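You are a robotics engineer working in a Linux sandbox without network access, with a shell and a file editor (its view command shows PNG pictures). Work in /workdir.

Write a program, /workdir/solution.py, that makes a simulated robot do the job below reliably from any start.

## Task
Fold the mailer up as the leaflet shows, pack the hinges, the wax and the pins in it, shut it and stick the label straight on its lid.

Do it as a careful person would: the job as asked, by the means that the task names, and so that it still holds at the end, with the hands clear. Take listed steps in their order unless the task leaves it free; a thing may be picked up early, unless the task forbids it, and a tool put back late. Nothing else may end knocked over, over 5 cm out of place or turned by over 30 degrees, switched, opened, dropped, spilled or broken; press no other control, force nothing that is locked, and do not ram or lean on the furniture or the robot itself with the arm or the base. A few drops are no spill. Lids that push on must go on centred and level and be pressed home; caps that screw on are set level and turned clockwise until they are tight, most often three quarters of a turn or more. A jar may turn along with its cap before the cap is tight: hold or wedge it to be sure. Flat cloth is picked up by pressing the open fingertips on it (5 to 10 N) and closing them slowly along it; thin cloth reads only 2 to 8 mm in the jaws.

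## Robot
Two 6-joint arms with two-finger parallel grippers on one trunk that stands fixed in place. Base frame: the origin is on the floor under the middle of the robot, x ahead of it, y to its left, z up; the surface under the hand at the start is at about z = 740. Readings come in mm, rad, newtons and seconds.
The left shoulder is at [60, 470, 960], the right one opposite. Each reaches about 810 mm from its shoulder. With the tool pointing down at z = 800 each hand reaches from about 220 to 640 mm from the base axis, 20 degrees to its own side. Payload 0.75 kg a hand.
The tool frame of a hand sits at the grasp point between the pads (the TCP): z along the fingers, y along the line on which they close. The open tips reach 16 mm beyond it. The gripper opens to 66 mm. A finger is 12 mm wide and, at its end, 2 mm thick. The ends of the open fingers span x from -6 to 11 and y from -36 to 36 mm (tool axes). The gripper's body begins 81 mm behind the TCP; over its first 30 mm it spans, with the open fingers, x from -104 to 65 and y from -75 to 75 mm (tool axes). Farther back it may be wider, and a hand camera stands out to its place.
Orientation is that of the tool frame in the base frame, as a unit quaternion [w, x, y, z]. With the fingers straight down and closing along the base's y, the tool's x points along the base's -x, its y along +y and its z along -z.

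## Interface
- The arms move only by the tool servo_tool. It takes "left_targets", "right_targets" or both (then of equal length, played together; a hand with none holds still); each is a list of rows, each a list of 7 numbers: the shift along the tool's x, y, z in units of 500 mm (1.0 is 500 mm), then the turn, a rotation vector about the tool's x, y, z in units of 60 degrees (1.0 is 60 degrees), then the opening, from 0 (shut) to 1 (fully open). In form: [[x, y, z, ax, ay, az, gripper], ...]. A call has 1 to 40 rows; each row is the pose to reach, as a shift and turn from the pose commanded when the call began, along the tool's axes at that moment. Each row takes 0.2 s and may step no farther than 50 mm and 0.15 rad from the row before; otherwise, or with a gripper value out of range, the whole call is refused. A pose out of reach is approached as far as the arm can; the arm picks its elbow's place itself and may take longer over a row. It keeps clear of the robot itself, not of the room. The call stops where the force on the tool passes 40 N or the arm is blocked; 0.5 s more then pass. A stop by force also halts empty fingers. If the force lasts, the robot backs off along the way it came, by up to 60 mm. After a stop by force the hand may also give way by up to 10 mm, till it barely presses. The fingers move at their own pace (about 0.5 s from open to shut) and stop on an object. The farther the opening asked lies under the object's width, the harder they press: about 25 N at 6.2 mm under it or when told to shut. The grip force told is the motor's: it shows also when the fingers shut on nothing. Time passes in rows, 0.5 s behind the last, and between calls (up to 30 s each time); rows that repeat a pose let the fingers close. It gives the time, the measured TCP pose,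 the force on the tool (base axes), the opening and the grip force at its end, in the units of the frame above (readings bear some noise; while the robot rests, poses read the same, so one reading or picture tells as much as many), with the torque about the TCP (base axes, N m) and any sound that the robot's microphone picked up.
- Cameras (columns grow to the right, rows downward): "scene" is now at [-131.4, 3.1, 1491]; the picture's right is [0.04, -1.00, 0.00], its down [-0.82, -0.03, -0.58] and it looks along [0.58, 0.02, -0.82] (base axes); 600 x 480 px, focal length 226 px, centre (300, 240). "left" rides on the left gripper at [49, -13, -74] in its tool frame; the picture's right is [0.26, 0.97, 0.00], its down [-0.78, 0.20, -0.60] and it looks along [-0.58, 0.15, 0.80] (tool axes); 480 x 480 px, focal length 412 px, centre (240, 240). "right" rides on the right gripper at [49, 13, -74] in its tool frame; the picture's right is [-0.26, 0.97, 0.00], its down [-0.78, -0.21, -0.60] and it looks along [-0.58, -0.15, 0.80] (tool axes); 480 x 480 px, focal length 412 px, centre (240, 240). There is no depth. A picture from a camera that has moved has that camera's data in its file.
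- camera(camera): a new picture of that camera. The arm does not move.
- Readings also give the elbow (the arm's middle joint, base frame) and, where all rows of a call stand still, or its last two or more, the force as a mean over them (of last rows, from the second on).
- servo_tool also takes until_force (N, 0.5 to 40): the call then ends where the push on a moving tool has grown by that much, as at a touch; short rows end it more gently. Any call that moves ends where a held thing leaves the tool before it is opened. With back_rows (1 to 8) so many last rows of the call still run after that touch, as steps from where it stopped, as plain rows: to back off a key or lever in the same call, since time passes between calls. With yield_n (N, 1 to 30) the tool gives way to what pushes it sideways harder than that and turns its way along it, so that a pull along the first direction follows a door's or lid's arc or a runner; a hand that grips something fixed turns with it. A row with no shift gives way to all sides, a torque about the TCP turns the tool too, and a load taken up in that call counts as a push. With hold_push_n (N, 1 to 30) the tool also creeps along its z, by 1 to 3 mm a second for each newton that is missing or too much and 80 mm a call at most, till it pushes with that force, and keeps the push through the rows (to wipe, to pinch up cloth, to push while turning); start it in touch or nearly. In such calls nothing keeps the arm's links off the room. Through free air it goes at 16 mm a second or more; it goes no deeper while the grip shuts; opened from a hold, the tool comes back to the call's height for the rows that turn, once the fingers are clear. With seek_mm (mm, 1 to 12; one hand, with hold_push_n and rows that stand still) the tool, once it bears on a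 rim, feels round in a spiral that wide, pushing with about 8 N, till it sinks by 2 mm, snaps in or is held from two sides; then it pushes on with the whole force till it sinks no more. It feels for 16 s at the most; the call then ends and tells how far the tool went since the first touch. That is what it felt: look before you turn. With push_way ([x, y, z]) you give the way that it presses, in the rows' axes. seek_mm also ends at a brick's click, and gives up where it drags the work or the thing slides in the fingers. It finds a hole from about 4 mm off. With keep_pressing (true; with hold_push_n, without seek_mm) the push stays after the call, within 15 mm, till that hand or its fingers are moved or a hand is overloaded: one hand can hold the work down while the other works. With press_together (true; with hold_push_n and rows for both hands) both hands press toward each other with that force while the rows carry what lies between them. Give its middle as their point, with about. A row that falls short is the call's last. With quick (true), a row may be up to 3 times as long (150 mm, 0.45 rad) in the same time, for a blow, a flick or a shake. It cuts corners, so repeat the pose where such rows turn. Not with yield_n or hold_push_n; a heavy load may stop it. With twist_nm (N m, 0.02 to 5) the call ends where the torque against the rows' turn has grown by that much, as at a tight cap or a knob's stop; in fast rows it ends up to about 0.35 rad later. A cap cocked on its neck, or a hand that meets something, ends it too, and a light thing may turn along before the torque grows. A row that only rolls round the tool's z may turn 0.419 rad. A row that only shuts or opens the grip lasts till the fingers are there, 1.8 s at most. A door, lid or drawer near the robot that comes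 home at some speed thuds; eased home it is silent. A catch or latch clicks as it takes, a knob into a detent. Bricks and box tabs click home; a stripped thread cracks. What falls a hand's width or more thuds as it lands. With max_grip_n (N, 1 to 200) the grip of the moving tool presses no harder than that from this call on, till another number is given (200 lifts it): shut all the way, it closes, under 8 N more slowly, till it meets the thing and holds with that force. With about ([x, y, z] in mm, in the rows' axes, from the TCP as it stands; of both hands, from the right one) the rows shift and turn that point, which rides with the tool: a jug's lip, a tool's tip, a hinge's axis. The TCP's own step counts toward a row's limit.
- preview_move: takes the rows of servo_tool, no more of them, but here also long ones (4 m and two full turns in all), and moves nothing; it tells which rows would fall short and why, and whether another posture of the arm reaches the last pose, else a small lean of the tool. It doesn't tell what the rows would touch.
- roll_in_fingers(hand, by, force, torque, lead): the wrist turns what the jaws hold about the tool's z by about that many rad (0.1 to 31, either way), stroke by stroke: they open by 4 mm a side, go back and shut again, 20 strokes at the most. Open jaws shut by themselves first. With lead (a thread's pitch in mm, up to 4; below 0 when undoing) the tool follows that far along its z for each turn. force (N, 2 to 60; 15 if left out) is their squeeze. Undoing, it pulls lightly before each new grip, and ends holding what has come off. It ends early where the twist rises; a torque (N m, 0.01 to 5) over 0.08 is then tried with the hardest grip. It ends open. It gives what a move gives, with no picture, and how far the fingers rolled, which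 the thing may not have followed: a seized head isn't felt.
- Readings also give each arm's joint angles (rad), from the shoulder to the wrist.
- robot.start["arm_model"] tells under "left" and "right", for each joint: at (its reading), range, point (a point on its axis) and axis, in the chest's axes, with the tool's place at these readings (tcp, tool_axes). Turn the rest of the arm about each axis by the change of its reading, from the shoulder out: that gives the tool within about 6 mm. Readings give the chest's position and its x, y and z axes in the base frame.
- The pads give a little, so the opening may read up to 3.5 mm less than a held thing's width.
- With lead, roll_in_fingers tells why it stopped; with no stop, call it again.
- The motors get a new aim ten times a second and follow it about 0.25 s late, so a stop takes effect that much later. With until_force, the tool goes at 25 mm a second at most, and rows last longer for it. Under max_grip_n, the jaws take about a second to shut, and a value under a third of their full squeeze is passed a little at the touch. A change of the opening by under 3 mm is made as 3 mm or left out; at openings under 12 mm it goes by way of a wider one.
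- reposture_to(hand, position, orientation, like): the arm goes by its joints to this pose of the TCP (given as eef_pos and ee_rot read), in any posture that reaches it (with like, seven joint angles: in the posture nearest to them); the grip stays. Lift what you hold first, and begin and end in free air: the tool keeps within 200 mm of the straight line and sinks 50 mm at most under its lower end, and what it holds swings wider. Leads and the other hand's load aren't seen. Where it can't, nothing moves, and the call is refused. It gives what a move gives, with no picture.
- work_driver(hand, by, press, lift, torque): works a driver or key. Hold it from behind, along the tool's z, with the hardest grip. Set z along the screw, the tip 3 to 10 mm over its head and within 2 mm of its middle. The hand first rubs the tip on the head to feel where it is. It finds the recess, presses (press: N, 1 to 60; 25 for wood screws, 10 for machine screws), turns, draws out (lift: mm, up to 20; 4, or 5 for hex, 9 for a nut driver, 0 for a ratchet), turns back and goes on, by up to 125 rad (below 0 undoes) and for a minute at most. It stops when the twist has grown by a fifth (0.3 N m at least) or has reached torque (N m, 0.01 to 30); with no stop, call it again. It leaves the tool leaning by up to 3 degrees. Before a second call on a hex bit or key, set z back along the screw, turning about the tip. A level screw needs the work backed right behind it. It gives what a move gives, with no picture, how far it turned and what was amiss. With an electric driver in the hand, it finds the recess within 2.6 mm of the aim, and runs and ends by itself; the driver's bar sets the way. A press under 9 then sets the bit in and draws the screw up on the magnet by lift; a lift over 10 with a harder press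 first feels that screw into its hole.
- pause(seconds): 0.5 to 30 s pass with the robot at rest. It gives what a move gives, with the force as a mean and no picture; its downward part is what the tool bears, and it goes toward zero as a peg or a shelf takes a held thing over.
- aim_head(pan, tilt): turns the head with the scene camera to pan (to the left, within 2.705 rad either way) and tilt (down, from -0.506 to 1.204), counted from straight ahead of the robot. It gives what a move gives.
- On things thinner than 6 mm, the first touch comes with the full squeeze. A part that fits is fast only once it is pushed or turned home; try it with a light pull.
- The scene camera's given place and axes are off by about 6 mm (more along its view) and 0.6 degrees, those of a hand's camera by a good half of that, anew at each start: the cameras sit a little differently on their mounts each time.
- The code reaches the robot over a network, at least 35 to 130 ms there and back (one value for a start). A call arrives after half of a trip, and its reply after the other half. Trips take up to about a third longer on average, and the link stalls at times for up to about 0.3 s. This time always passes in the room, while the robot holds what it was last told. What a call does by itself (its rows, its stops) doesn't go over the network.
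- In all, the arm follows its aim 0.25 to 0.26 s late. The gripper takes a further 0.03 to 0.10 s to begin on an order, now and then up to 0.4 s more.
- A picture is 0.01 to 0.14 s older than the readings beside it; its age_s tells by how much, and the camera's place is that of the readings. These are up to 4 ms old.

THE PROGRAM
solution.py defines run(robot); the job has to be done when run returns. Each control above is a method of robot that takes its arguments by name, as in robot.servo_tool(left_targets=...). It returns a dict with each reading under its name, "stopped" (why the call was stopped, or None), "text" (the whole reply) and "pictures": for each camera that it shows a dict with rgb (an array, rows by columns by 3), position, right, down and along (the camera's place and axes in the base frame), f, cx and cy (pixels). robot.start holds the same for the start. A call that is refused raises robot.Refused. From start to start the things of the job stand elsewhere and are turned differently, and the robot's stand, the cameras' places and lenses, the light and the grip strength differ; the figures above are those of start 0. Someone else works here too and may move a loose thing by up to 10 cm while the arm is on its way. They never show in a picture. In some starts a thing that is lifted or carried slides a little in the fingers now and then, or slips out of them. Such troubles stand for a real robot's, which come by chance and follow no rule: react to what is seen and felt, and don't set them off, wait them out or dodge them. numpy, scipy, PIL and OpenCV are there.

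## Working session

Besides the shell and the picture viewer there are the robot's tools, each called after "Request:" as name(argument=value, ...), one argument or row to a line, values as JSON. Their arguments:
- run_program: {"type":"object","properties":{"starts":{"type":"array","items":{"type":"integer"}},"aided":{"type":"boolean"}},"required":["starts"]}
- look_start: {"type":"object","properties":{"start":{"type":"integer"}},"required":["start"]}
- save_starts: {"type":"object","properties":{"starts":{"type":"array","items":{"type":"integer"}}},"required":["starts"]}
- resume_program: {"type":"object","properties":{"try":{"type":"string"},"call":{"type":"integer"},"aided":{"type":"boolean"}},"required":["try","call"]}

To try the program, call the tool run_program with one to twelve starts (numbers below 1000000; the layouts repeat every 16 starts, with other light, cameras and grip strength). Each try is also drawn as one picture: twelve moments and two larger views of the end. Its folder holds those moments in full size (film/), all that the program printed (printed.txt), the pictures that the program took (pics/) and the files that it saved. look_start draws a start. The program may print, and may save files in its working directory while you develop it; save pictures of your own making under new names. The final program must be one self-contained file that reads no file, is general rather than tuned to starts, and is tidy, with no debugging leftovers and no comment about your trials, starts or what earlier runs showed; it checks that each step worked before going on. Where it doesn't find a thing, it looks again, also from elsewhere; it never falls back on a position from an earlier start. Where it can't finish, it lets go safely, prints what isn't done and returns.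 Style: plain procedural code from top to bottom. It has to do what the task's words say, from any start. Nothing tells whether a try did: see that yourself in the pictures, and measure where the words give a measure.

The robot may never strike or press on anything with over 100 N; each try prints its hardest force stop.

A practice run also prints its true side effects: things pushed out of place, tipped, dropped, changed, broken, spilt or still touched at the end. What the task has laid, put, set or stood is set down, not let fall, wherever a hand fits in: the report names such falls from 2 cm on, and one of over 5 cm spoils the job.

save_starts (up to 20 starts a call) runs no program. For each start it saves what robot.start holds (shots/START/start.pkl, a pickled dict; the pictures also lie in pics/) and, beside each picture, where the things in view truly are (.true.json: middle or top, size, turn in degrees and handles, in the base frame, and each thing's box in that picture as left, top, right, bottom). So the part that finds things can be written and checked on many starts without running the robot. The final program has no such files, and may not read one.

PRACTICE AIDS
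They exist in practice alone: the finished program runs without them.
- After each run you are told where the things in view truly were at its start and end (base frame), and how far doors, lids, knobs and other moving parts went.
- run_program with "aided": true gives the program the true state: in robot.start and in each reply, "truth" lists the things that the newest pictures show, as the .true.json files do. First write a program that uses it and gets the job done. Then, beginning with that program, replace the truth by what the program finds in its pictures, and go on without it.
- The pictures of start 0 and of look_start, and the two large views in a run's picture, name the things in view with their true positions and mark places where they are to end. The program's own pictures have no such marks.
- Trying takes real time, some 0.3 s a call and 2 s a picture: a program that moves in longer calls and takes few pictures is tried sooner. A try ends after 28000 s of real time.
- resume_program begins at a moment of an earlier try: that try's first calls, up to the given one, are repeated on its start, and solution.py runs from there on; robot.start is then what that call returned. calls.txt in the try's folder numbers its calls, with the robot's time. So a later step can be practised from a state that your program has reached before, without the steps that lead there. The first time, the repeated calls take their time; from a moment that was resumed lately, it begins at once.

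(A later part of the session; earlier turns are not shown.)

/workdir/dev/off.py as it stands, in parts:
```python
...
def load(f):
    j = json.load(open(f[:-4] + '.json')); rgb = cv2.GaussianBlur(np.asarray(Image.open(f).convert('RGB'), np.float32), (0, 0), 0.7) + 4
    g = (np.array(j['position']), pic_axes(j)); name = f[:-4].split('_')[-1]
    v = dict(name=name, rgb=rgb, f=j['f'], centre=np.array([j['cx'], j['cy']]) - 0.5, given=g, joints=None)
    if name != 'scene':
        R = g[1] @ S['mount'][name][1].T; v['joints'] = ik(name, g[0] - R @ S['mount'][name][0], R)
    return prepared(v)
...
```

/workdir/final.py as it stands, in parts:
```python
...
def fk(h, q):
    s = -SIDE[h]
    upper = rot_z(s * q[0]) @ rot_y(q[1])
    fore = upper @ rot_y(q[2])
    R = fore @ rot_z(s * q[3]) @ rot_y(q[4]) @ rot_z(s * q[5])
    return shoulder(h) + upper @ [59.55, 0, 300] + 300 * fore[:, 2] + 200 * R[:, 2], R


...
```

```bash
cd /workdir; sed -n '353,360p' runs/125_start79/calls.txt | cut -c1-200; echo; sed -n '458,490p' runs/125_start84/calls.txt | cut -c1-200; ls runs/125_start84/film; cat runs/125_start84/printed.txt; grep -h -B1 -A0 "stroke" runs/12[25]_*/log.txt | grep -v "^--" | head -0; for r in runs/119_* runs/122_* runs/125_*; do echo $r; awk '/FOLD_FRONT/{f=1} /FOLD_EAR|END/{f=0} f' $r/log.txt | grep -E "pinch w|stroke|FOLD_FRONT" | cut -c1-120; done
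```

```text
353 1024.0 s servo_tool
354 1025.6 s servo_tool
355 1026.8 s servo_tool
356 1029.9 s servo_tool
357 1031.8 s pause
358 1033.7 s servo_tool
359 1035.3 s servo_tool
360 1046.4 s servo_tool

458 1229.1 s camera
459 1240.8 s servo_tool
460 1249.4 s servo_tool
461 1252.0 s servo_tool
462 1252.7 s servo_tool
463 1253.5 s servo_tool
464 1254.2 s servo_tool
465 1256.0 s servo_tool
466 1263.0 s servo_tool
467 1263.8 s servo_tool
468 1264.6 s servo_tool
469 1265.4 s servo_tool
470 1266.3 s servo_tool
471 1267.5 s servo_tool
472 1268.4 s servo_tool
473 1269.2 s servo_tool
474 1270.2 s servo_tool
475 1270.9 s servo_tool
476 1271.9 s servo_tool
477 1272.6 s servo_tool
478 1273.6 s servo_tool
479 1274.4 s servo_tool
480 1275.5 s servo_tool
481 1276.3 s servo_tool
482 1277.4 s servo_tool
483 1278.4 s servo_tool
484 1279.2 s servo_tool
485 1279.9 s servo_tool
486 1280.0 s camera
487 1288.6 s pause
488 1290.7 s servo_tool
489 1297.7 s servo_tool
490 1300.0 s servo_tool
00_0s.png
01_79s.png
02_123s.png
03_206s.png
04_368s.png
05_500s.png
06_590s.png
07_781s.png
08_1008s.png
09_1280s.png
10_1391s.png
11_1577s.png
Not done, from this step on: the front wall does not stand
runs/119_start44
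 312  FOLD_FRONT ['front'] t=884
 373    pinch w 57.9 g 9.5 [ 4. -3. 21.] z 1.5
 396    pinch w 57.0 g 5.5 [ 3. -4. 23.] z 1.6
 460   stroke 3N l e [-3  0  2] F [  1 -10  10] g 0 25 (404 36 -139) front:137 back:78 lid:-35 tuck?22 fe-:-4 be-?-27 fe
 473  FOLD_FRONT ['front'] t=1341
 498   stroke 4N l e [ 0 -3  1] F [  3 -15  14] g 0 24 (407 29 -143) front:142 back:79 lid:-35 tuck?22 fe-:-14 be-?-27 f
 549   pinch w 57.6 g 9.4 [ 3. -5. 23.] z 1.3
 576   pinch w 60.0 g 10.0 [ 2.  6. 23.] z 1.4
runs/119_start45
 310  FOLD_FRONT ['front'] t=820
 371    pinch w 59.6 g 9.1 [ 5. -6. 22.] z 1.7
 457   stroke 6N l e [-1 -2  1] F [  4 -12  13] g 0 13 (390 33 -156) front:140 back:79 lid:-32 tuck?22 fe-:-8 be-?-18 fe
 503   pinch w 57.0 g 9.6 [ 4. -5. 24.] z 1.5
 569   pinch w 58.9 g 8.5 [ 6. -7. 22.] z 1.8
runs/119_start46
 537  FOLD_FRONT ['front'] t=1522
 591    pinch w 59.9 g 8.4 [ 3. -6. 22.] z 1.6
 618    pinch w 57.2 g 5.8 [ 4. -6. 23.] z 1.5
 663   stroke 7N l e [ 1 -2 -2] F [  5 -12  15] g 0 17 (388 79 -168) front:146 back:77 lid:-33 tuck?22 fe-:-24 be-?-19 f
 709   pinch w 56.2 g 11.2 [ 3. -4. 20.] z 1.2
 738   pinch w 58.9 g 9.1 [ 3.  5. 19.] z 1.8
runs/119_start47
 297  FOLD_FRONT ['front'] t=843
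 361    pinch w 58.2 g 9.4 [ 4. -3. 20.] z 2.6
 386    pinch w 56.5 g 3.7 [ 5. -4. 24.] z 2.1
 445   stroke 3N l e [-2  0  2] F [  1 -11  10] g 0 11 (398 51 -140) front:138 back:82 lid:-36 tuck?23 fe-:-5 be-?-28 fe
 458  FOLD_FRONT ['front'] t=1276
 484   stroke 4N l e [ 1 -3  1] F [  3 -14  13] g 0 12 (401 44 -144) front:143 back:82 lid:-36 tuck?23 fe-:-15 be-?-28 f
 535   pinch w 59.6 g 8.8 [ 4. -3. 22.] z 2.2
 599   pinch w 56.9 g 9.6 [ 4. -4. 22.] z 2.4
runs/119_start48
 309  FOLD_FRONT ['front'] t=816
 366    pinch w 57.6 g 7.9 [ 5. -5. 23.] z 2.1
 390    pinch w 57.6 g 7.4 [ 6. -5. 21.] z 1.9
 450   stroke 4N l e [-1 -2  2] F [  1 -12  12] g 0 21 (377 39 -147) front:139 back:76 lid:-31 tuck?23 fe-:-7 be-:-14 fe
 500   pinch w 59.6 g 8.4 [ 3.  5. 21.] z 0.3
 528   pinch w 62.4 g 10.4 [ 3. -5. 22.] z 1.9
 554   pinch w 58.0 g 8.3 [ 2.  5. 22.] z 0.4
runs/119_start49
 238  FOLD_FRONT ['front'] t=722
 292    pinch w 59.4 g 7.7 [ 3. -6. 24.] z 2.0
 316    pinch w 55.9 g 4.1 [ 5. -8. 24.] z 1.3
 358   stroke 7N l e [-1 -2  0] F [  6 -11  14] g 0 24 (395 57 -168) front:144 back:72 lid:-35 tuck?22 fe-:-20 be-?-16 f
 410   pinch w 56.1 g 8.3 [ 2.  5. 23.] z 1.8
 437   pinch w 60.1 g 8.7 [ 6. -8. 21.] z 1.5
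runs/119_start52
 289  FOLD_FRONT ['front'] t=757
 377    pinch w 57.4 g 9.3 [ 5. -4. 19.] z 2.3
 405    pinch w 56.0 g 6.4 [ 3. -3. 25.] z 2.1
 424    X stroke stopped in row 2 (left hand): the force on the tool passed its limit at 40 N (the readings are from aft
 441  FOLD_FRONT ['front'] t=1162
 454    X stroke stopped in row 2 (left hand): the force on the tool passed its limit at 41 N (the readings are from aft
 471  FOLD_FRONT ['front'] t=1242
 485    X stroke stopped in row 2 (left hand): the force on the tool passed its limit at 41 N (the readings are from aft
runs/119_start54
 331  FOLD_FRONT ['front'] t=900
 393    pinch w 57.0 g 7.5 [ 7. -4. 21.] z 2.0
 419    pinch w 56.1 g 3.9 [ 5. -2. 20.] z 2.4
 454   stroke 10N l e [ 2 -1  1] F [ -3 -14  13] g 0 0 (422 92 -117) front:141 back:80 lid:-34 tuck?20 fe-:-10 be-?-26 f
 499   pinch w 57.4 g 7.5 [ 6. -5. 19.] z 1.8
 563   pinch w 60.5 g 8.2 [ 5. -5. 18.] z 2.9
 587   pinch w 55.2 g 10.6 [ 6. -7. 21.] z 1.8
runs/119_start56
 351  FOLD_FRONT ['front'] t=976
 413    pinch w 60.2 g 8.7 [ 3. -0. 22.] z 2.1
 476   stroke 5N l e [-3 -1  1] F [  4 -14  12] g 0 0 (488 22 -149) front:140 back:73 lid:-29 tuck?21 fe-:-8 be-:-10 fe+
 525   pinch w 60.5 g 8.4 [ 2. -2. 22.] z 1.6
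 588   pinch w 60.6 g 8.4 [ 2. -3. 22.] z 1.8
runs/119_start57
 289  FOLD_FRONT ['front'] t=791
 345    pinch w 59.8 g 8.2 [ 5. -4. 21.] z 1.0
 369    X stroke stopped in row 2 (left hand): the force on the tool passed its limit at 48 N (the readings are from aft
 386  FOLD_FRONT ['front'] t=1074
 398    X stroke stopped in row 2 (left hand): the force on the tool passed its limit at 50 N (the readings are from aft
 415  FOLD_FRONT ['front'] t=1156
 473   stroke 8N l e [-6  0  0] F [-7 -8  8] g 0 21 (392 38 -148) front:139 back:76 lid:-31 tuck?22 fe-:-8 be-:-12 fe+:-
 522   pinch w 59.3 g 8.1 [ 4. -5. 19.] z 1.1
 588   pinch w 60.5 g 8.8 [ 4. -4. 21.] z 1.3
runs/119_start58
 259  FOLD_FRONT ['front'] t=766
 322    pinch w 60.5 g 8.3 [ 6. -5. 21.] z 2.1
 346    pinch w 57.4 g 6.8 [ 5. -4. 21.] z 2.3
 380   stroke 14N l e [ 2 -2 -1] F [ -1 -13  10] g 0 13 (411 100 -120) front:141 back:80 lid:-33 tuck?23 fe-:-13 be-?-19
 427   pinch w 59.9 g 8.7 [ 8. -7. 19.] z 2.1
 493   pinch w 60.8 g 10.9 [ 3. -4. 20.] z 3.4
 520   pinch w 59.1 g 9.0 [ 4. -4. 19.] z 3.7
 546   pinch w 59.1 g 8.5 [ 5. -4. 20.] z 2.1
runs/119_start59
 229  FOLD_FRONT ['front'] t=690
 294    pinch w 59.7 g 8.1 [ 4. -3. 23.] z 1.6
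 318    pinch w 55.5 g 3.9 [ 5. -4. 21.] z 1.8
 353   stroke 7N l e [ 1 -2 -2] F [  0 -12  10] g 0 25 (398 81 -121) front:141 back:80 lid:-36 tuck?22 fe-:-12 be-?-23 f
 399   pinch w 60.4 g 7.5 [ 4. -5. 20.] z 1.6
 462   pinch w 58.5 g 8.3 [ 5. -4. 19.] z 1.4
runs/122_start61
 271  FOLD_FRONT ['front'] t=722
 325    pinch w 59.5 g 8.9 [ 3. -2. 24.] z 1.5
 410   stroke 6N l e [-5 -1  1] F [-5 -4  8] g 0 0 (389 32 -155) front:139 back:77 lid:-31 tuck?22 fe-:-10 be-?-13 fe+:-
 456   pinch w 57.0 g 8.6 [ 5. -7. 21.] z 1.3
 515   pinch w 58.7 g 8.5 [ 6. -6. 25.] z 1.4
runs/122_start63
 303  FOLD_FRONT ['front'] t=856
 363    pinch w 58.1 g 9.3 [ 4. -5. 20.] z 2.6
 385    pinch w 60.0 g 8.7 [ 5. -3. 22.] z 2.9
 474   stroke 6N l e [-4  0  1] F [-2 -9 10] g 0 26 (396 50 -147) front:142 back:81 lid:-34 tuck?23 fe-:-16 be-?-22 fe+:
 521   pinch w 60.1 g 9.3 [ 4. -5. 25.] z 2.7
 588   pinch w 60.4 g 8.5 [ 1. -3. 25.] z 3.0
runs/122_start65
 251  FOLD_FRONT ['front'] t=733
 302    pinch w 59.5 g 9.3 [ 2. -3. 26.] z 1.7
 340   stroke 8N l e [-3 -1 -2] F [  4 -13   9] g 0 0 (383 78 -168) front:148 back:81 lid:-34 tuck?22 fe-:-34 be-:-19 fe
 390   pinch w 59.2 g 9.5 [ 5. -8. 21.] z 1.3
 415   pinch w 56.6 g 9.6 [ 2.  5. 22.] z 0.8
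runs/122_start66
 299  FOLD_FRONT ['front'] t=818
 311    pinch w 58.6 g 7.5 [ 5.  8. 23.] z 2.2
 335    pinch w 59.4 g 7.8 [ 4.  6. 22.] z 2.5
 411   stroke 10N l e [-1 -2 -2] F [ 11 -14  12] g 0 26 (414 15 178) front:147 back:80 lid:-34 tuck?24 fe-:-28 be-:-17 f
 450   pinch w 59.4 g 8.5 [ 6. -6. 22.] z 1.5
 492   pinch w 57.2 g 9.8 [ 2.  3. 22.] z 2.3
runs/122_start67
 295  FOLD_FRONT ['front'] t=829
 354    pinch w 60.3 g 10.4 [ 3. -2. 24.] z 1.7
 378    pinch w 56.2 g 4.5 [ 4. -2. 21.] z 1.7
 438   stroke 4N l e [ 1 -2 -1] F [  2 -11   9] g 0 13 (391 56 -136) front:141 back:79 lid:-35 tuck?18 fe-:-13 be-?-31 f
 485   pinch w 60.7 g 9.5 [ 4. -4. 24.] z 1.7
 548   pinch w 58.8 g 8.5 [ 3. -3. 24.] z 1.5
runs/122_start68
 300  FOLD_FRONT ['front'] t=763
runs/122_start69
 296  FOLD_FRONT ['front'] t=823
 357    pinch w 56.4 g 4.2 [ 5. -4. 23.] z 1.0
 427   stroke 5N l e [-5  0  1] F [-3 -4  9] g 0 14 (419 40 -147) front:141 back:77 lid:-32 tuck?20 fe-:-13 be-:-19 fe+:
 474   pinch w 57.1 g 9.4 [ 5. -3. 21.] z 0.9
 537   pinch w 58.3 g 8.9 [10. -7. 22.] z 0.5
runs/122_start71
 312  FOLD_FRONT ['front'] t=809
 369    pinch w 55.4 g 5.6 [ 4. -3. 20.] z 0.9
 391    pinch w 56.1 g 5.2 [ 6. -5. 21.] z 1.0
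 452   stroke 4N l e [-2 -1  2] F [ 3 -9 13] g 0 16 (389 35 -155) front:140 back:78 lid:-32 tuck?21 fe-:-8 be-:-17 fe+:-
 500   pinch w 57.1 g 9.0 [ 1. -5. 24.] z 1.0
 546   pinch w 58.5 g 9.1 [ 4.  4. 21.] z 0.6
runs/122_start72
 361  FOLD_FRONT ['front'] t=954
 425    pinch w 57.2 g 6.3 [ 5. -1. 27.] z 1.7
 448    pinch w 56.2 g 3.5 [ 5. -1. 21.] z 1.8
 477    pinch w 58.8 g 9.2 [ 5. -2. 24.] z 1.5
 552   stroke 8N l e [-5 -1 -1] F [ -4 -12   8] g 0 12 (477 23 -150) front:142 back:76 lid:-30 tuck?18 fe-:-15 be-:-15 f
 600   pinch w 57.2 g 7.9 [ 4. -2. 27.] z 1.3
 665   pinch w 60.2 g 8.6 [ 4. -2. 23.] z 1.7
runs/122_start73
 285  FOLD_FRONT ['front'] t=761
 346    pinch w 58.7 g 8.1 [ 8. -6. 21.] z 1.8
 370    pinch w 56.3 g 4.1 [ 7. -4. 21.] z 1.7
 432   stroke 2N l e [-3  1  0] F [ 0 -4  8] g 0 10 (407 47 -142) front:134 back:80 lid:-36 tuck?20 be-?-31 be+:-31
 444  FOLD_FRONT ['front'] t=1197
 472   stroke 8N l e [-3 -1 -1] F [  0 -14  10] g 0 17 (410 37 -146) front:145 back:81 lid:-36 tuck?20 fe-:-23 be-:-31 f
 519   pinch w 60.3 g 10.5 [ 5. -5. 22.] z 1.7
 589   pinch w 61.3 g 9.9 [ 6. -2. 21.] z 1.8
runs/122_start74
 264  FOLD_FRONT ['front'] t=777
 326    pinch w 59.2 g 8.6 [ 5. -5. 24.] z 2.0
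 392   stroke 6N l e [-2 -1  0] F [  4 -13  12] g 0 0 (417 24 -151) front:143 back:76 lid:-31 tuck?22 fe-:-17 be-:-17 fe
 438   pinch w 58.8 g 8.4 [ 5. -6. 22.] z 1.7
 506   pinch w 59.8 g 8.9 [ 6. -6. 22.] z 2.0
runs/122_start75
 251  FOLD_FRONT ['front'] t=741
 315    pinch w 57.6 g 8.9 [ 5. -3. 21.] z 0.9
 339    pinch w 55.4 g 4.5 [ 6. -3. 21.] z 1.0
 407   stroke 7N l e [ 2 -1 -1] F [  3 -13  10] g 0 0 (396 52 -137) front:142 back:77 lid:-32 tuck?20 fe-:-15 be-:-18 fe
 456   pinch w 59.6 g 7.9 [ 4. -5. 19.] z 0.7
 520   pinch w 59.2 g 8.4 [ 4. -4. 22.] z 0.9
runs/125_start100
 301  FOLD_FRONT ['front'] t=1018
 364    pinch w 56.9 g 8.4 [ 3. -3. 20.] z 0.7
 390    pinch w 56.7 g 4.3 [ 5. -5. 21.] z 0.5
 452   stroke 2N l e [ 0 -1 -2] F [ 0  0 -3] g 0 1 (403 51 -132) front:23 back:78 lid:-29 tuck?22 be-?-13 be+:-13
 465  FOLD_FRONT ['front'] t=1562
 495   stroke 8N l e [-4  1 -1] F [-3 -8  7] g 0 0 (410 41 -136) front:140 back:78 lid:-29 tuck?22 fe-:-11 be-:-13 fe+:-
 545   pinch w 61.5 g 8.9 [ 5. -6. 22.] z 0.8
 610   pinch w 56.7 g 8.9 [ 4. -7. 23.] z 0.5
runs/125_start104
 337  FOLD_FRONT ['front'] t=1200
 403    pinch w 58.0 g 9.8 [ 6. -2. 26.] z 0.9
 429    pinch w 56.0 g 3.7 [ 6. -2. 23.] z 1.1
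 457    pinch w 60.9 g 8.0 [ 6. -1. 25.] z 0.8
 527   stroke 3N l e [ 0 -2  1] F [  4 -11  11] g 0 11 (473 22 -151) front:138 back:72 lid:-28 tuck?18 fe-:-6 be-:-8 fe+
 576   pinch w 57.4 g 9.7 [ 3. -3. 19.] z 0.9
 644   pinch w 57.7 g 8.6 [ 5. -4. 29.] z 0.8
runs/125_start76
 276  FOLD_FRONT ['front'] t=1028
 341    pinch w 56.0 g 0.1 [ 4. -3. 32.] z 2.6
 366    pinch w 56.5 g 4.2 [ 4. -3. 22.] z 0.9
 391    pinch w 58.5 g 8.5 [ 6. -5. 24.] z 1.0
 456   stroke 8N l e [-5  0 -1] F [ -3 -10  10] g 0 5 (393 33 -154) front:142 back:81 lid:-32 tuck?21 fe-:-17 be-:-19 fe
 505   pinch w 57.8 g 10.0 [ 3.  5. 19.] z 1.3
 530   pinch w 58.0 g 8.2 [ 4. -5. 23.] z 0.8
runs/125_start78
 333  FOLD_FRONT ['front'] t=1186
 384    pinch w 58.8 g 9.2 [ 2. -3. 25.] z 0.5
 427   stroke 7N l e [-3 -2 -2] F [  1 -10  10] g 0 12 (386 85 -168) front:147 back:80 lid:-32 tuck?23 fe-:-28 be-:-14 f
 471   pinch w 60.5 g 8.9 [ 2. -4. 22.] z 1.0
 499   pinch w 59.0 g 8.5 [ 2.  3. 23.] z 2.4
runs/125_start79
 273  FOLD_FRONT ['front'] t=1058
 331    pinch w 58.3 g 7.4 [ 4. -3. 21.] z 2.6
 355    pinch w 55.3 g 3.7 [ 4. -3. 22.] z 2.6
 532   stroke 16N l e [6 1 5] F [0 0 2] g 0 0 (370 59 -145) front:18 back:77 lid:-35 tuck?22 be-:-21 be+:-22
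 544  FOLD_FRONT ['front'] t=1955
 579   stroke 16N l e [6 2 5] F [ 1 -1  1] g 0 25 (374 51 -149) front:18 back:77 lid:-34 tuck?22 be-:-21 be+:-22
 592  FOLD_FRONT ['front'] t=2098
 628   stroke 16N l e [4 1 3] F [ 2 -4  3] g 0 0 (379 41 -153) front:18 back:77 lid:-34 tuck?22 be-:-21 be+:-22
runs/125_start80
 330  FOLD_FRONT ['front'] t=1092
 416    pinch w 57.6 g 9.7 [ 4. -6. 21.] z 0.4
 439    pinch w 55.8 g 3.8 [ 2. -2. 22.] z 0.4
 501   stroke 1N l e [ 1 -1 -2] F [ 1 -2 -1] g 0 9 (390 35 -155) front:32 back:78 lid:-31 tuck?22 be-?-17 be+:-17
 513  FOLD_FRONT ['front'] t=1705
 545   stroke 9N l e [-5 -1 -1] F [ -2 -13   8] g 1 1 (394 26 -160) front:141 back:78 lid:-31 tuck?22 fe-:-13 be-:-17 fe
 588   pinch w 58.8 g 9.1 [ 3. -6. 21.] z 0.6
 615   pinch w 55.7 g 9.6 [ 2.  6. 24.] z -0.5
runs/125_start84
 302  FOLD_FRONT ['front'] t=1009
 396    pinch w 59.6 g 8.8 [ 6. -6. 23.] z 0.7
 422    pinch w 56.8 g 4.5 [ 6. -6. 21.] z 0.7
 486   stroke 16N l e [ 0 -2 -1] F [ 1 -5  2] g 0 24 (391 58 -143) front:12 back:75 lid:-30 tuck?19 be-:-12 be+:-12
 498  FOLD_FRONT ['front'] t=1632
 528   stroke 16N l e [ 0 -1 -1] F [ 1 -4  1] g 0 0 (389 51 -145) front:12 back:75 lid:-30 tuck?19 be-:-12 be+:-12
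 540  FOLD_FRONT ['front'] t=1764
 571   stroke 16N l e [-1 -1 -1] F [ 0 -1  0] g 0 23 (389 44 -147) front:12 back:75 lid:-30 tuck?19 be-:-12 be+:-12
runs/125_start86
 359  FOLD_FRONT ['front'] t=1243
 419    pinch w 57.0 g 7.4 [ 8. -4. 20.] z 2.0
 444    pinch w 56.2 g 4.5 [ 6. -4. 20.] z 2.0
 507   stroke 5N l e [-2 -1  0] F [  1 -14  14] g 0 0 (407 65 -137) front:141 back:76 lid:-31 tuck?18 fe-:-10 be-?-17 fe
 550   pinch w 57.0 g 9.5 [ 6. -5. 20.] z 1.7
 615   pinch w 60.2 g 8.3 [ 6. -6. 21.] z 1.9
runs/125_start87
 321  FOLD_FRONT ['front'] t=1086
 379    pinch w 58.3 g 8.6 [ 3. -2. 22.] z 0.6
 401    pinch w 55.4 g 3.8 [ 4. -3. 21.] z 0.4
 487   stroke 7N l e [-5  0 -1] F [-1 -9 11] g 0 0 (389 34 -155) front:143 back:75 lid:-31 tuck?19 fe-:-19 be-?-13 fe+:-
 530   pinch w 60.3 g 8.6 [ 4. -4. 22.] z 0.6
 575   pinch w 56.8 g 8.8 [ 4.  4. 21.] z 1.1
runs/125_start88
 359  FOLD_FRONT ['front'] t=1242
 423    pinch w 59.0 g 9.1 [ 4. -2. 21.] z 1.8
 493   stroke 4N l e [-2 -1  2] F [  3 -13   9] g 0 13 (486 25 -148) front:136 back:75 lid:-30 tuck?21 be-:-13 be+:-13
 505  FOLD_FRONT ['front'] t=1724
 534   stroke 7N l e [-3  0 -2] F [ 3 -9  8] g 0 14 (489 16 -153) front:143 back:75 lid:-30 tuck?21 fe-:-17 be-:-13 fe+:
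 580   pinch w 60.3 g 8.3 [ 3. -2. 23.] z 1.3
 645   pinch w 51.2 g 0.2 [-2.  0. 33.] z 3.0
 667   pinch w 55.4 g 8.8 [ 1.  0. 27.] z 1.3
runs/125_start91
 231  FOLD_FRONT ['front'] t=869
 295    pinch w 60.2 g 7.8 [ 5. -5. 20.] z 1.5
 321    pinch w 55.8 g 3.7 [ 6. -5. 27.] z 1.6
 394   stroke 3N l e [-3  0  1] F [-2  0  8] g 0 22 (401 49 -138) front:140 back:77 lid:-37 tuck?22 fe-:-13 be-?-24 w-?-
 406  FOLD_FRONT ['front'] t=1448
 433   stroke 5N l e [-1 -2 -2] F [  1 -13  13] g 0 21 (405 41 -143) front:144 back:78 lid:-36 tuck?22 fe-:-19 be-?-24 w
 479   pinch w 61.9 g 8.5 [ 3. -3. 24.] z 1.3
 544   pinch w 57.0 g 8.4 [ 4. -5. 21.] z 1.5
runs/125_start95
 278  FOLD_FRONT ['front'] t=1042
 341    pinch w 58.2 g 11.1 [ 4. -4. 19.] z 3.3
 365    pinch w 55.7 g 3.0 [ 6. -5. 22.] z 3.4
 421   stroke 6N l e [ 0 -1  1] F [  1 -14  15] g 0 9 (390 53 -138) front:142 back:80 lid:-33 tuck?22 fe-:-13 be-?-24 fe
 471   pinch w 58.9 g 7.7 [ 4. -6. 21.] z 3.4
 531   pinch w 56.3 g 8.0 [ 3. -3. 21.] z 3.2
```

View /workdir/runs/125_start84/film.png

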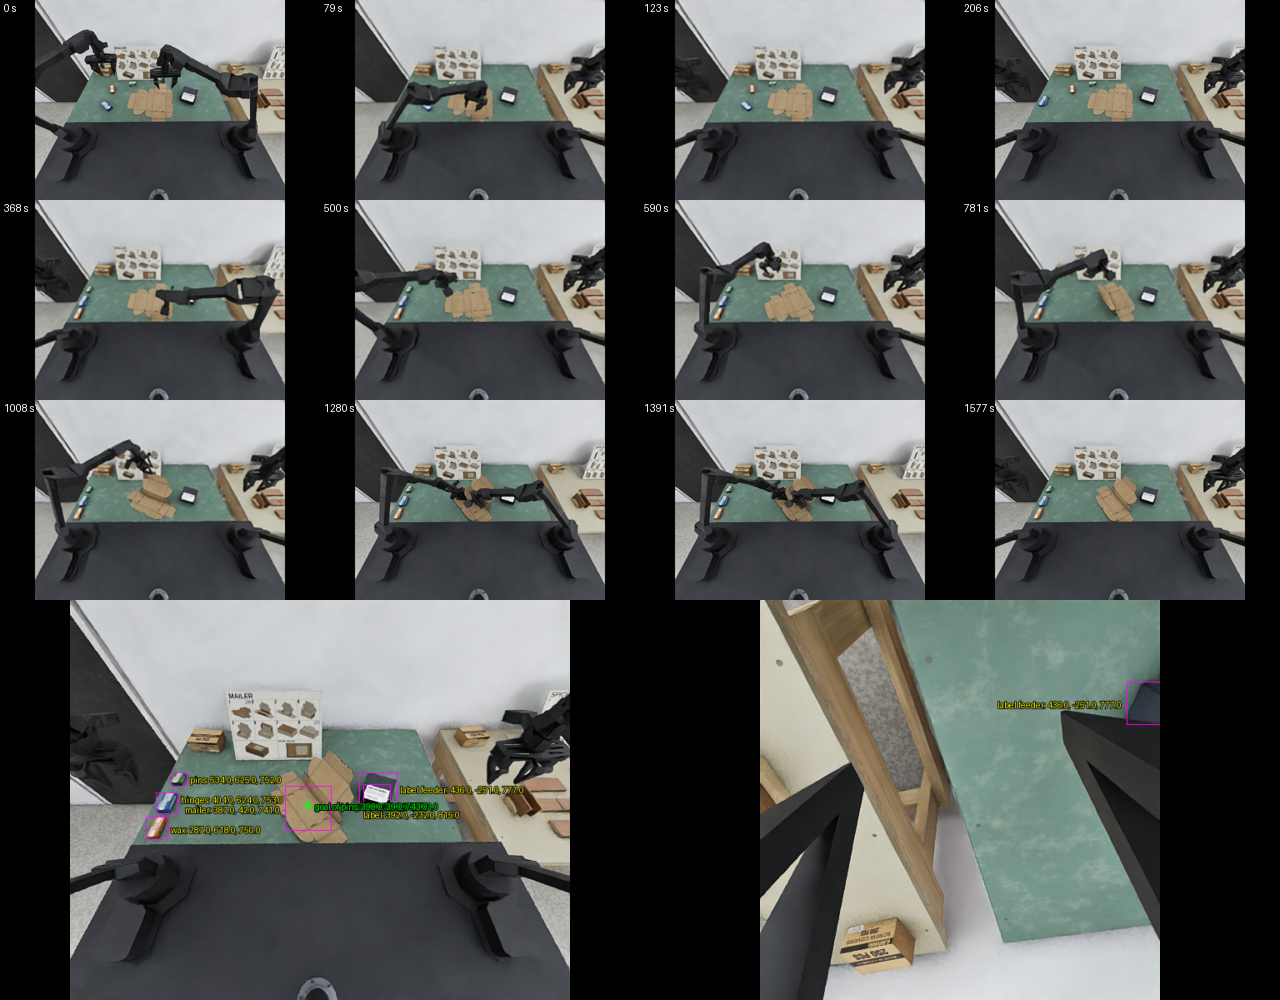

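```bash
cd /workdir; awk '$1>=680' runs/125_start86/log.txt | grep -v " w [mjt] " | cut -c1-260
```

```text
 680  seen l [-8.1 -2.9 -0. ] 3 (355 70 -105) front:84 back:72 lid:-33 tuck:18 fe-:-6 be-:84 i-:19 fe+:-6 be+:-15 i+:19 | i+-5
 680  FOLD_EAR ['front ear-', 'back ear+', 'front ear+'] t=2357
 680   by left 0.83
 700   stroke 2N l e [-1 -2  0] F [-1 -3  2] g 0 23 (355 69 -105) front:77 back:72 lid?-33 tuck?18 fe-:147 be-:84 i-:19 fe+:-6 be+:-15 i+?19
 712  seen l [-7.2 -3.2 -1. ] 3 (353 67 -104) front:77 back:72 lid:-33 tuck:18 fe-:87 be-:84 i-:19 fe+:-6 be+?-15 i+?19 
 712  FOLD_EAR ['back ear+', 'front ear+'] t=2489
 715   route 23 [410.  45.  60.]
 715   slide jaws 18 l 17/23 [380.  60.  15.]
 718   grip l 2.6 17.2
 731   seen l [-8.4 -1.6 -0.3] 3 (386 63 16) front:85 back:72 lid:-33 tuck:18 fe-:87 be-:84 i-:19 fe+:-6 be+:-15 i+?19 
 733   route 7 [410.  45.  60.]
 733   slide jaws 7 r 7/7 [410.  45.  60.]
 739   grip r 2.6 17.1
 751   seen l [-9.6 -2.3 -0.4] 2 (419 50 60) front:85 back:72 lid:-33 tuck:18 fe-:87 be-:84 i-:19 fe+:-6 be+:-15 i+:19 | i+-11
 751   by left 0.49
 775   stroke 2N l e [ 1  1 -1] F [1 0 2] g 0 22 (418 49 60) front:85 back:75 lid?-33 tuck?18 fe-:87 be-:84 i-?19 fe+:-6 be+:146 i+:19
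 789  seen l [-9.1 -3.3 -0.4] 3 (417 47 60) front:85 back:75 lid:-33 tuck:18 fe-:87 be-:84 i-?19 fe+:-6 be+:87 i+:19 | i+-9
 789  FOLD_EAR ['front ear+'] t=2790
 792   route 20 [350.  165.  -82.5]
 792   slide jaws 28 l 17/20 [350. 120. -60.]
 798   grip l 1.8 33.0
 807   ! stopped in row 14 (left hand): the arm was blocked; the commanded pose is now the measured one []
 807   X fold_ear stopped in row 14 (left hand): the arm was blocked; the commanded pose is now the measured one
 807  BACK_OUT t=2859
 810   ! None ['left hand out of reach, approached as far as the arm can: row 4 (row 4: joint 3 at its end (1 is at the shoulder); short by 10.0 mm and 0.052 rad)']
 813  ! None ['left hand out of reach, approached as far as the arm can: row 4 (row 4: joint 3, 5 at its end (1 is at the shoulder); short by 6.0 mm and 0.052 rad)']
 817  ! None ['left hand out of reach, approached as far as the arm can: row 4 (row 4: joint 3 at its end (1 is at the shoulder); short by 5.0 mm and 0.035 rad)']
 821  ! stopped in row 34 (left hand): the arm was blocked; the commanded pose is now the measured one []
 821  BACK_OUT t=2883
 822   ! None ['left hand out of reach, approached as far as the arm can: row 1 (row 1: joint 3, 5 at its end (1 is at the shoulder); short by 9.0 mm and 0.017 rad)']
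 824   ! stopped in row 40 (left hand): the arm was blocked; the commanded pose is now the measured one []
 825   ! None ['left hand out of reach, approached as far as the arm can: row 1 (row 1: joint 3, 5 at its end (1 is at the shoulder); short by 8.0 mm and 0.017 rad)']
 827   ! None ['left hand out of reach, approached as far as the arm can: row 2 (row 2: joint 5 at its end (1 is at the shoulder); short by 6.0 mm and 0.0 rad)']
 827  END t=2894 (357 120 -59) front?84 back:76 lid:-33 tuck:19 fe-:87 be-:84 i-?19 fe+?-6 be+:87 i+?19 ('label', array([ 305. , -138.9,   75. ]), -63, 0)
```

```bash
cd /workdir; for r in 91 104; do echo == $r; grep -v " w [mjt] " runs/125_start$r/log.txt | grep -B7 -A7 " X " | cut -c1-230; done; grep -h " ! [a-z]" runs/12[25]_*/log.txt | cut -c1-150
```

```text
== 91
 279    by left 0.33
 295    pinch w 60.2 g 7.8 [ 5. -5. 20.] z 1.5
 305   seen l [-2.6 -2.9 -0.5] 3 (389 94 -117) front:5 back:81 lid:-36 tuck:22 be-:-26 w-:-17 be+:-26 
 305   PINCH_UP ['front'] t=1123
 305    by left 0.35
 321    pinch w 55.8 g 3.7 [ 6. -5. 27.] z 1.6
 322    ! stopped in row 12 (left hand): the force on the tool passed its limit at 40 N (the readings are from after the stop); the commanded pose is now the measured one []
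 322    X move stopped in row 12 (left hand): the force on the tool passed its limit at 40 N (the readings are from after the stop); the commanded pose is now the measured one
 322    X move stopped in row 12 (left hand): the force on the tool passed its limit at 40 N (the readings are from after the stop); the commanded pose is now the measured one
 322    X pinch_up stopped in row 12 (left hand): the force on the tool passed its limit at 40 N (the readings are from after the stop); the commanded pose is now the measured one
 322   X pinch_up stopped in row 12 (left hand): the force on the tool passed its limit at 40 N (the readings are from after the stop); the commanded pose is now the measured one
 322   BACK_OUT t=1154
 334   seen l [-2.6 -0.9 -0.8] 3 (404 86 -118) front:12 back:77 lid:-37 tuck:22 be-:-24 w-:-17 be+:-24 
 336   route 5 [ 380.   45. -150.]
 336   slide pins 0 l r 3/5 [ 395.   60. -135.]
 356     end [ 1.  3. -1.] [0. 0. 0.] [ 0.  0. -3.] [ 3. -1.  0.] [0. 0. 0.] [ 1.  1. -4.]
 363   seen l [-4.5 -1.9  0.2] 3 (395 58 -135) front:12 back:77 lid:-37 tuck:22 be-:-24 w-:-17 be+:-24 
 363   by left 0.45
== 104
 386    by left 0.26
 403    pinch w 58.0 g 9.8 [ 6. -2. 26.] z 0.9
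 413   seen l [ 6.7 -5.8 -0.7] 3 (452 198 -107) front:7 back:74 lid:-28 tuck:18 be-:-8 be+:-8 
 413   PINCH_UP ['front'] t=1446
 413    by left 0.25
 429    pinch w 56.0 g 3.7 [ 6. -2. 23.] z 1.1
 430    ! stopped in row 11 (left hand): the force on the tool passed its limit at 40 N (the readings are from after the stop); the commanded pose is now the measured one []
 430    X move stopped in row 11 (left hand): the force on the tool passed its limit at 40 N (the readings are from after the stop); the commanded pose is now the measured one
 430    X move stopped in row 11 (left hand): the force on the tool passed its limit at 40 N (the readings are from after the stop); the commanded pose is now the measured one
 430    X pinch_up stopped in row 11 (left hand): the force on the tool passed its limit at 40 N (the readings are from after the stop); the commanded pose is now the measured one
 430   X pinch_up stopped in row 11 (left hand): the force on the tool passed its limit at 40 N (the readings are from after the stop); the commanded pose is now the measured one
 430   BACK_OUT t=1473
 442   seen l [ 6.7 -6.3 -0.1] 3 (457 196 -108) front:9 back:74 lid:-28 tuck:18 be-:-8 be+:-8 | tuck+6
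 442   PINCH_UP ['front'] t=1513
 442    by left 0.33
 457    pinch w 60.9 g 8.0 [ 6. -1. 25.] z 0.8
 467   seen l [ 5.8 -6.  -0.6] 3 (459 194 -107) front:25 back:71 lid:-29 tuck:18 be-:-8 be+:-8 
 470   route 12 [ 470.   15. -150.]
 179     ! stopped in row 6 (right hand): the force on the tool passed its limit at 40 N (the readings are from after the stop); the commanded pose is
 857    ! stopped in row 1 (left hand): the force on the tool passed its limit at 40 N (the readings are from after the stop); the commanded pose is n
1001   ! stopped in row 1 (right hand): the force on the tool passed its limit at 40 N (the readings are from after the stop); the commanded pose is n
1079   ! stopped in row 5 (right hand): the held thing left the tool; the commanded pose is now the measured one []
1083   ! stopped in row 2 (right hand): the held thing left the tool; the commanded pose is now the measured one []
1089   ! stopped in row 4 (right hand): the held thing left the tool; the commanded pose is now the measured one []
1188    ! stopped in row 1 (left hand): the force on the tool passed its limit at 40 N (the readings are from after the stop); the commanded pose is n
 204     ! stopped in row 3 (left hand): the force on the tool passed its limit at 40 N (the readings are from after the stop); the commanded pose is 
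 449    ! stopped in row 12 (left hand): the force on the tool passed its limit at 40 N (the readings are from after the stop); the commanded pose is 
  95   ! stopped in row 8 (right hand): the force on the tool passed its limit at 40 N (the readings are from after the stop); the commanded pose is n
 341    ! stopped (left hand): the force on the tool passed its limit at 40 N (the readings are from after the stop); the commanded pose is now the me
 342    ! stopped in row 1 (left hand): the held thing left the tool; the commanded pose is now the measured one []
1555   ! stopped in row 1 (right hand): the force on the tool passed its limit at 40 N (the readings are from after the stop); the commanded pose is n
1610   ! stopped in row 1 (right hand): the force on the tool passed its limit at 40 N (the readings are from after the stop); the commanded pose is n
1258    ! stopped in row 5 (left hand): the held thing left the tool; the commanded pose is now the measured one []
 430    ! stopped in row 11 (left hand): the force on the tool passed its limit at 40 N (the readings are from after the stop); the commanded pose is 
 357    ! stopped (left hand): the force on the tool passed its limit at 40 N (the readings are from after the stop); the commanded pose is now the me
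 156   ! stopped in row 2 (left hand): the force on the tool passed its limit at 41 N (the readings are from after the stop); the commanded pose is no
 807   ! stopped in row 14 (left hand): the arm was blocked; the commanded pose is now the measured one []
 821  ! stopped in row 34 (left hand): the arm was blocked; the commanded pose is now the measured one []
 824   ! stopped in row 40 (left hand): the arm was blocked; the commanded pose is now the measured one []
1202     ! stopped in row 1 (left hand): the force on the tool passed its limit at 40 N (the readings are from after the stop); the commanded pose is 
1502    ! stopped in row 5 (left hand): the held thing left the tool; the commanded pose is now the measured one []
 322    ! stopped in row 12 (left hand): the force on the tool passed its limit at 40 N (the readings are from after the stop); the commanded pose is 
```

```bash
cd /workdir; sed -n '796,830p' runs/125_start86/calls.txt | cut -c1-100 | paste - - -; ls runs/125_start86/film; ls runs/125_start86/pics | tail -12; cat runs/125_start86/printed.txt; cat dev/k2.py
```

```text
796 2253.6 s servo_tool	797 2254.4 s servo_tool	798 2257.4 s servo_tool
799 2264.4 s servo_tool	800 2265.2 s servo_tool	801 2265.9 s servo_tool
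802 2266.7 s servo_tool	803 2267.7 s servo_tool	804 2268.9 s servo_tool
805 2270.7 s servo_tool	806 2282.4 s servo_tool	807 2286.3 s servo_tool
808 2287.1 s servo_tool	809 2288.2 s reposture_to	810 2289.8 s servo_tool
811 2293.8 s servo_tool	812 2294.9 s reposture_to	813 2296.5 s servo_tool
814 2296.5 s camera	815 2297.4 s servo_tool	816 2298.5 s reposture_to
817 2299.9 s servo_tool	818 2299.9 s camera	819 2300.8 s servo_tool
820 2301.8 s reposture_to	821 2309.7 s servo_tool	822 2310.6 s servo_tool
823 2311.7 s reposture_to	824 2320.8 s servo_tool	825 2321.6 s servo_tool
826 2322.8 s reposture_to	827 2323.8 s servo_tool	
00_0s.png
01_104s.png
02_177s.png
03_397s.png
04_604s.png
05_844s.png
06_1029s.png
07_1419s.png
08_1596s.png
09_1813s.png
10_1995s.png
11_2324s.png
841_left.json
841_left.png
843_left.json
843_left.png
845_left.json
845_left.png
848_scene.json
848_scene.png
870_left.json
870_left.png
874_left.json
874_left.png
Not done, from this step on: stopped in row 34 (left hand): the arm was blocked; the commanded pose is now the measured one
import sys
exec(open('/workdir/dev/off.py').read())
np.set_printoptions(precision=2, suppress=True)
def state_at(run, n):
    folder = glob.glob('/workdir/runs/%s*' % run)[0]
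    restore(NoRobot, run, max(k for k in (int(f.split('_')[-1][:-4]) for f in glob.glob(folder + '/mark_*.pkl')) if k <= n))
    S['robot'] = Fake(0)
def holds_here():
    return [(k[0], ''.join(h[0] for h in hs), round(float(s[0]), 2)) for k, hs, s in slide_holds(here()) if s[0] < 1.3]
if __name__ == '__main__':
  tiles = []
  for run, n in (('117_start32', 190), ('117_start42', 187), ('117_start40', 447), ('117_start36', 760), ('117_start38', 861)):
    state_at(run, n); print(run, here(), {k: round(v) for k, v in S['box'].items() if abs(v) > 2 and k in PANELS}); print('  ', holds_here())
    im = np.dstack([S['heights'].clip(0, 100) * 2.5, S['bulk'].clip(0, 100) * 2.5, S['table'] * 120]).astype(np.uint8).copy(); draw(im, S['box'], (255, 255, 255)); tiles.append(im[::-1, ::-1])
    if run[-2:] in ('36', '38'): print('  roll', job_strain(roll_job('+'), GRID[::1, ::2, ::2].reshape(-1, 3)).min())
  montage(tiles, 3)
```

View /workdir/runs/125_start86/film.png

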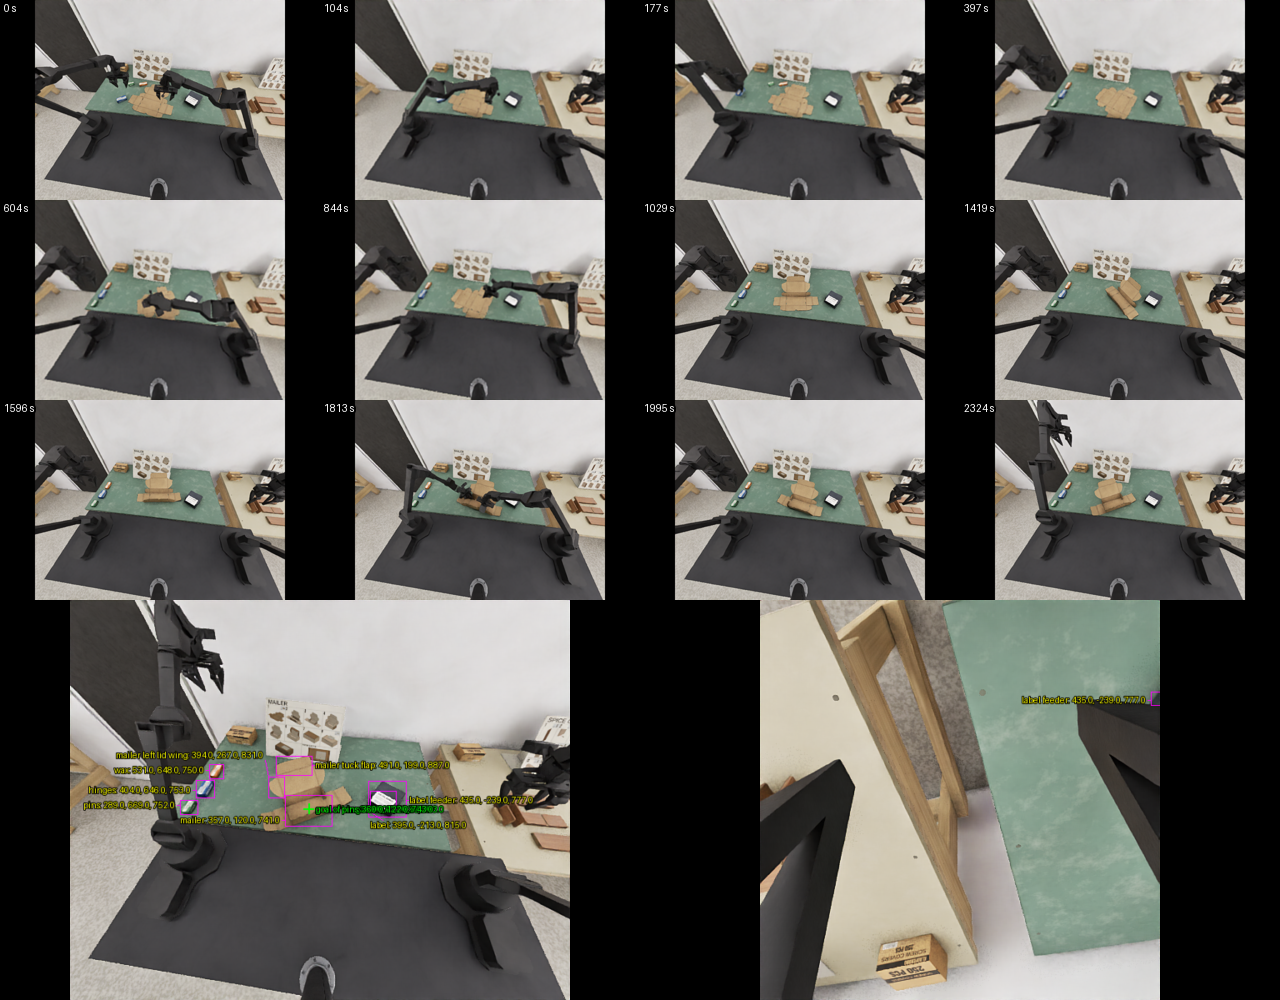

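```bash
cd /workdir/dev; cat off.py; cat > m1.py <<'E'
exec(open('/workdir/dev/k2.py').read().split("if __name__")[0])
import gzip
for n in (789, 807, 821):
    _, s, m = pickle.load(gzip.open('/workdir/runs/125_start86/mark_%d.pkl' % n, 'rb'))
    print(n, s['aim'], fk('left', s['aim']['left'])[0], s['box']['x'], s['box']['y'])
E
python m1.py; cat ../runs/125_start86/pics/870_left.json | head -50 | tr -d '\n ' | cut -c1-600; python - <<'E'
import pickle
s=pickle.load(open('/workdir/shots/0/start.pkl','rb'))
print([j['range'] for j in s['arm_model']['left']['joints']] if 'joints' in s['arm_model']['left'] else s['arm_model']['left'])
E
```

```text
import pickle, sys, time, json, glob
exec(open('/workdir/solution.py').read())
from PIL import Image
class Fake:
    Refused = KeyboardInterrupt
    def __init__(s, n): s.start = pickle.load(open(f'/workdir/shots/{n}/start.pkl', 'rb')); s.pics = s.start['pictures']
    def camera(s, camera): return dict(s.start, pictures=s.pics)
def true_things(n): return {t['name']: t for c in ('left', 'right', 'scene') for t in json.load(open(f'/workdir/shots/{n}/pics/000_{c}.true.json'))['things']}
def fake_heights(n):
    begin(Fake(n)); T = S['T'] = true_things(n); m = T['mailer']
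    S['box'] = dict({k: 0.0 for k in PANELS}, x=m['centre'][0], y=m['centre'][1], yaw=np.radians(m['yaw']))
    view = look('scene'); map_things(view); H = np.zeros(MAP_X.shape, np.float32)
    def put(c, size, yaw, h):
        P = np.array([(a * size[0] / 2, b * size[1] / 2, 0) for a, b in ((1, 1), (1, -1), (-1, -1), (-1, 1))]) @ rot_z(np.radians(yaw)).T + [c[0], c[1], 0]
        cv2.fillPoly(H, [np.round(cells(P)).astype(np.int32)], h)
    table, card = table_and_card(view)
    for k in ('hinges', 'wax', 'pins'): put(T[k]['centre'], T[k]['size'], T[k]['yaw'], T[k]['size'][2])
    L = T['label']; d = rot_z(np.radians(L['yaw']))[:, 1]
    put(L['centre'] + 48 * d, (120, 118), L['yaw'], 76); put(L['centre'], (90, 70), L['yaw'], 76)
    white = cv2.morphologyEx(((from_above(view, view['light']) > 140) & ~table & ~card & (MAP_X > 560) & (H == 0) & (np.abs(MAP_Y - 100) < 420)).astype(np.uint8), cv2.MORPH_OPEN, np.ones((3, 3)))
    k, lab, st, _ = cv2.connectedComponentsWithStats(white)
    for i in range(1, k):
        if st[i, 4] > 600:
            hull = cv2.convexHull(np.argwhere(lab == i)[:, ::-1].astype(np.int32)); cv2.fillPoly(H, [hull], 300)
            x0 = MAP_X[lab == i].min()
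            if x0 < 800: H[(MAP_X > x0 + 10) & (MAP_Y > -50) & (MAP_Y < 300)] = 300
    S['heights'] = cv2.dilate(H, disk(2))
    return view
def draw(im, box, col):
    for k, sh in SHAPES.items():
        R, p = placed(k, box); cv2.polylines(im, [np.round(cells(np.c_[sh, np.zeros(len(sh))] @ R.T + p)).astype(np.int32)], True, col, 1)
def montage(tiles, cols=4, name='m.png'):
    while len(tiles) % cols: tiles.append(0 * tiles[0])
    Image.fromarray(np.vstack([np.hstack(tiles[i:i + cols]) for i in range(0, len(tiles), cols)])).save('/workdir/' + name)
def load(f):
    j = json.load(open(f[:-4] + '.json')); rgb = cv2.GaussianBlur(np.asarray(Image.open(f).convert('RGB'), np.float32), (0, 0), 0.7) + 4
    g = (np.array(j['position']), pic_axes(j)); name = f[:-4].split('_')[-1]
    v = dict(name=name, rgb=rgb, f=j['f'], centre=np.array([j['cx'], j['cy']]) - 0.5, given=g, joints=None)
    if name != 'scene':
        R = g[1] @ S['mount'][name][1].T; v['joints'] = ik(name, g[0] - R @ S['mount'][name][0], R)
    return prepared(v)
def overlay(v, box, col=(255, 0, 0), im=None):
    im = np.ascontiguousarray(v['rgb'].clip(0, 255).astype(np.uint8)) if im is None else im
    for k, sh in SHAPES.items():
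        R, p = placed(k, box); cv2.polylines(im, [np.round(project(v, np.c_[sh, np.zeros(len(sh))] @ R.T + p).clip(-3000, 3000) * 16).astype(np.int32)], True, col, 1, cv2.LINE_AA, 4)
    return im
class NoRobot: start = None; Refused = KeyboardInterrupt
def log(*a): print(*a)

def pic_of(run, n):
    folder = glob.glob('/workdir/runs/%s*' % run)[0]
    calls = [int(l.split()[0]) for l in open(folder + '/calls.txt') if 'camera' in l]
    pics = sorted(glob.glob(folder + '/pics/*.png'), key=lambda f: int(f.split('/')[-1].split('_')[0]))[3:]
    return pics[calls.index(n)]
789 {'left': array([ 0.8 ,  0.68,  1.  , -0.25,  1.45, -1.75]), 'right': array([-0.04, -0.62,  2.06, -0.03,  1.7 , -0.05])} [469.64 120.48 927.14] 407.9451941441058 43.68792758076238
807 {'left': array([ 0.79,  0.84,  0.35, -0.16,  1.96, -2.78]), 'right': array([-0.04, -0.62,  2.06, -0.03,  1.7 , -0.05])} [ 459.4  107.1 1029.5] 350.0 120.0
821 {'left': array([ 0.31,  0.97,  0.37,  0.37,  2.06, -0.75]), 'right': array([-0.04, -0.62,  2.06, -0.03,  1.7 , -0.05])} [534.8 248.5 966.4] 350.0 120.0
{"position":[516.5,138.3,1116.2],"right":[0.1722,-0.9793,-0.1055],"down":[-0.8175,-0.2019,0.5393],"along":[-0.5495,-0.0067,-0.8355],"f":412.4,"cx":240.0,"cy":240.0,"age_s":0.049}
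{'at': [0.15621, -0.15673, 0.0, 1.7661, -0.00175, 1.54636, 0.15499], 'range': [[-3.05433, 3.05433], [-1.81514, 1.22173], [0.0, 0.0], [0.03491, 3.10669], [-3.05433, 3.05433], [-1.8326, 2.19911], [-3.05433, 3.05433]], 'point': [[60.0, 470.0, -48.0], [60.0, 470.0, 0.0], [60.0, 470.0, 0.0], [71.8, 468.1, 305.6], [269.3, 437.0, 297.9], [368.0, 421.5, 294.1], [366.5, 421.9, 189.3]], 'axis': [[0.0, 0.0, -1.0], [0.1556, 0.9878, 0.0], [0.0, 0.0, 0.0], [0.1556, 0.9878, 0.0], [-0.9871, 0.1555, 0.0385], [0.1557, 0.9878, 0.0017], [0.0137, -0.0038, 0.9999]], 'slides': [False, False, False, False, False, False, False], 'tcp': [365.3, 422.3, 94.3], 'tool_axes': [[-0.9999, 0.0004, 0.0129], [0.0005, 1.0, 0.0038], [-0.0129, 0.0038, -0.9999]]}
```

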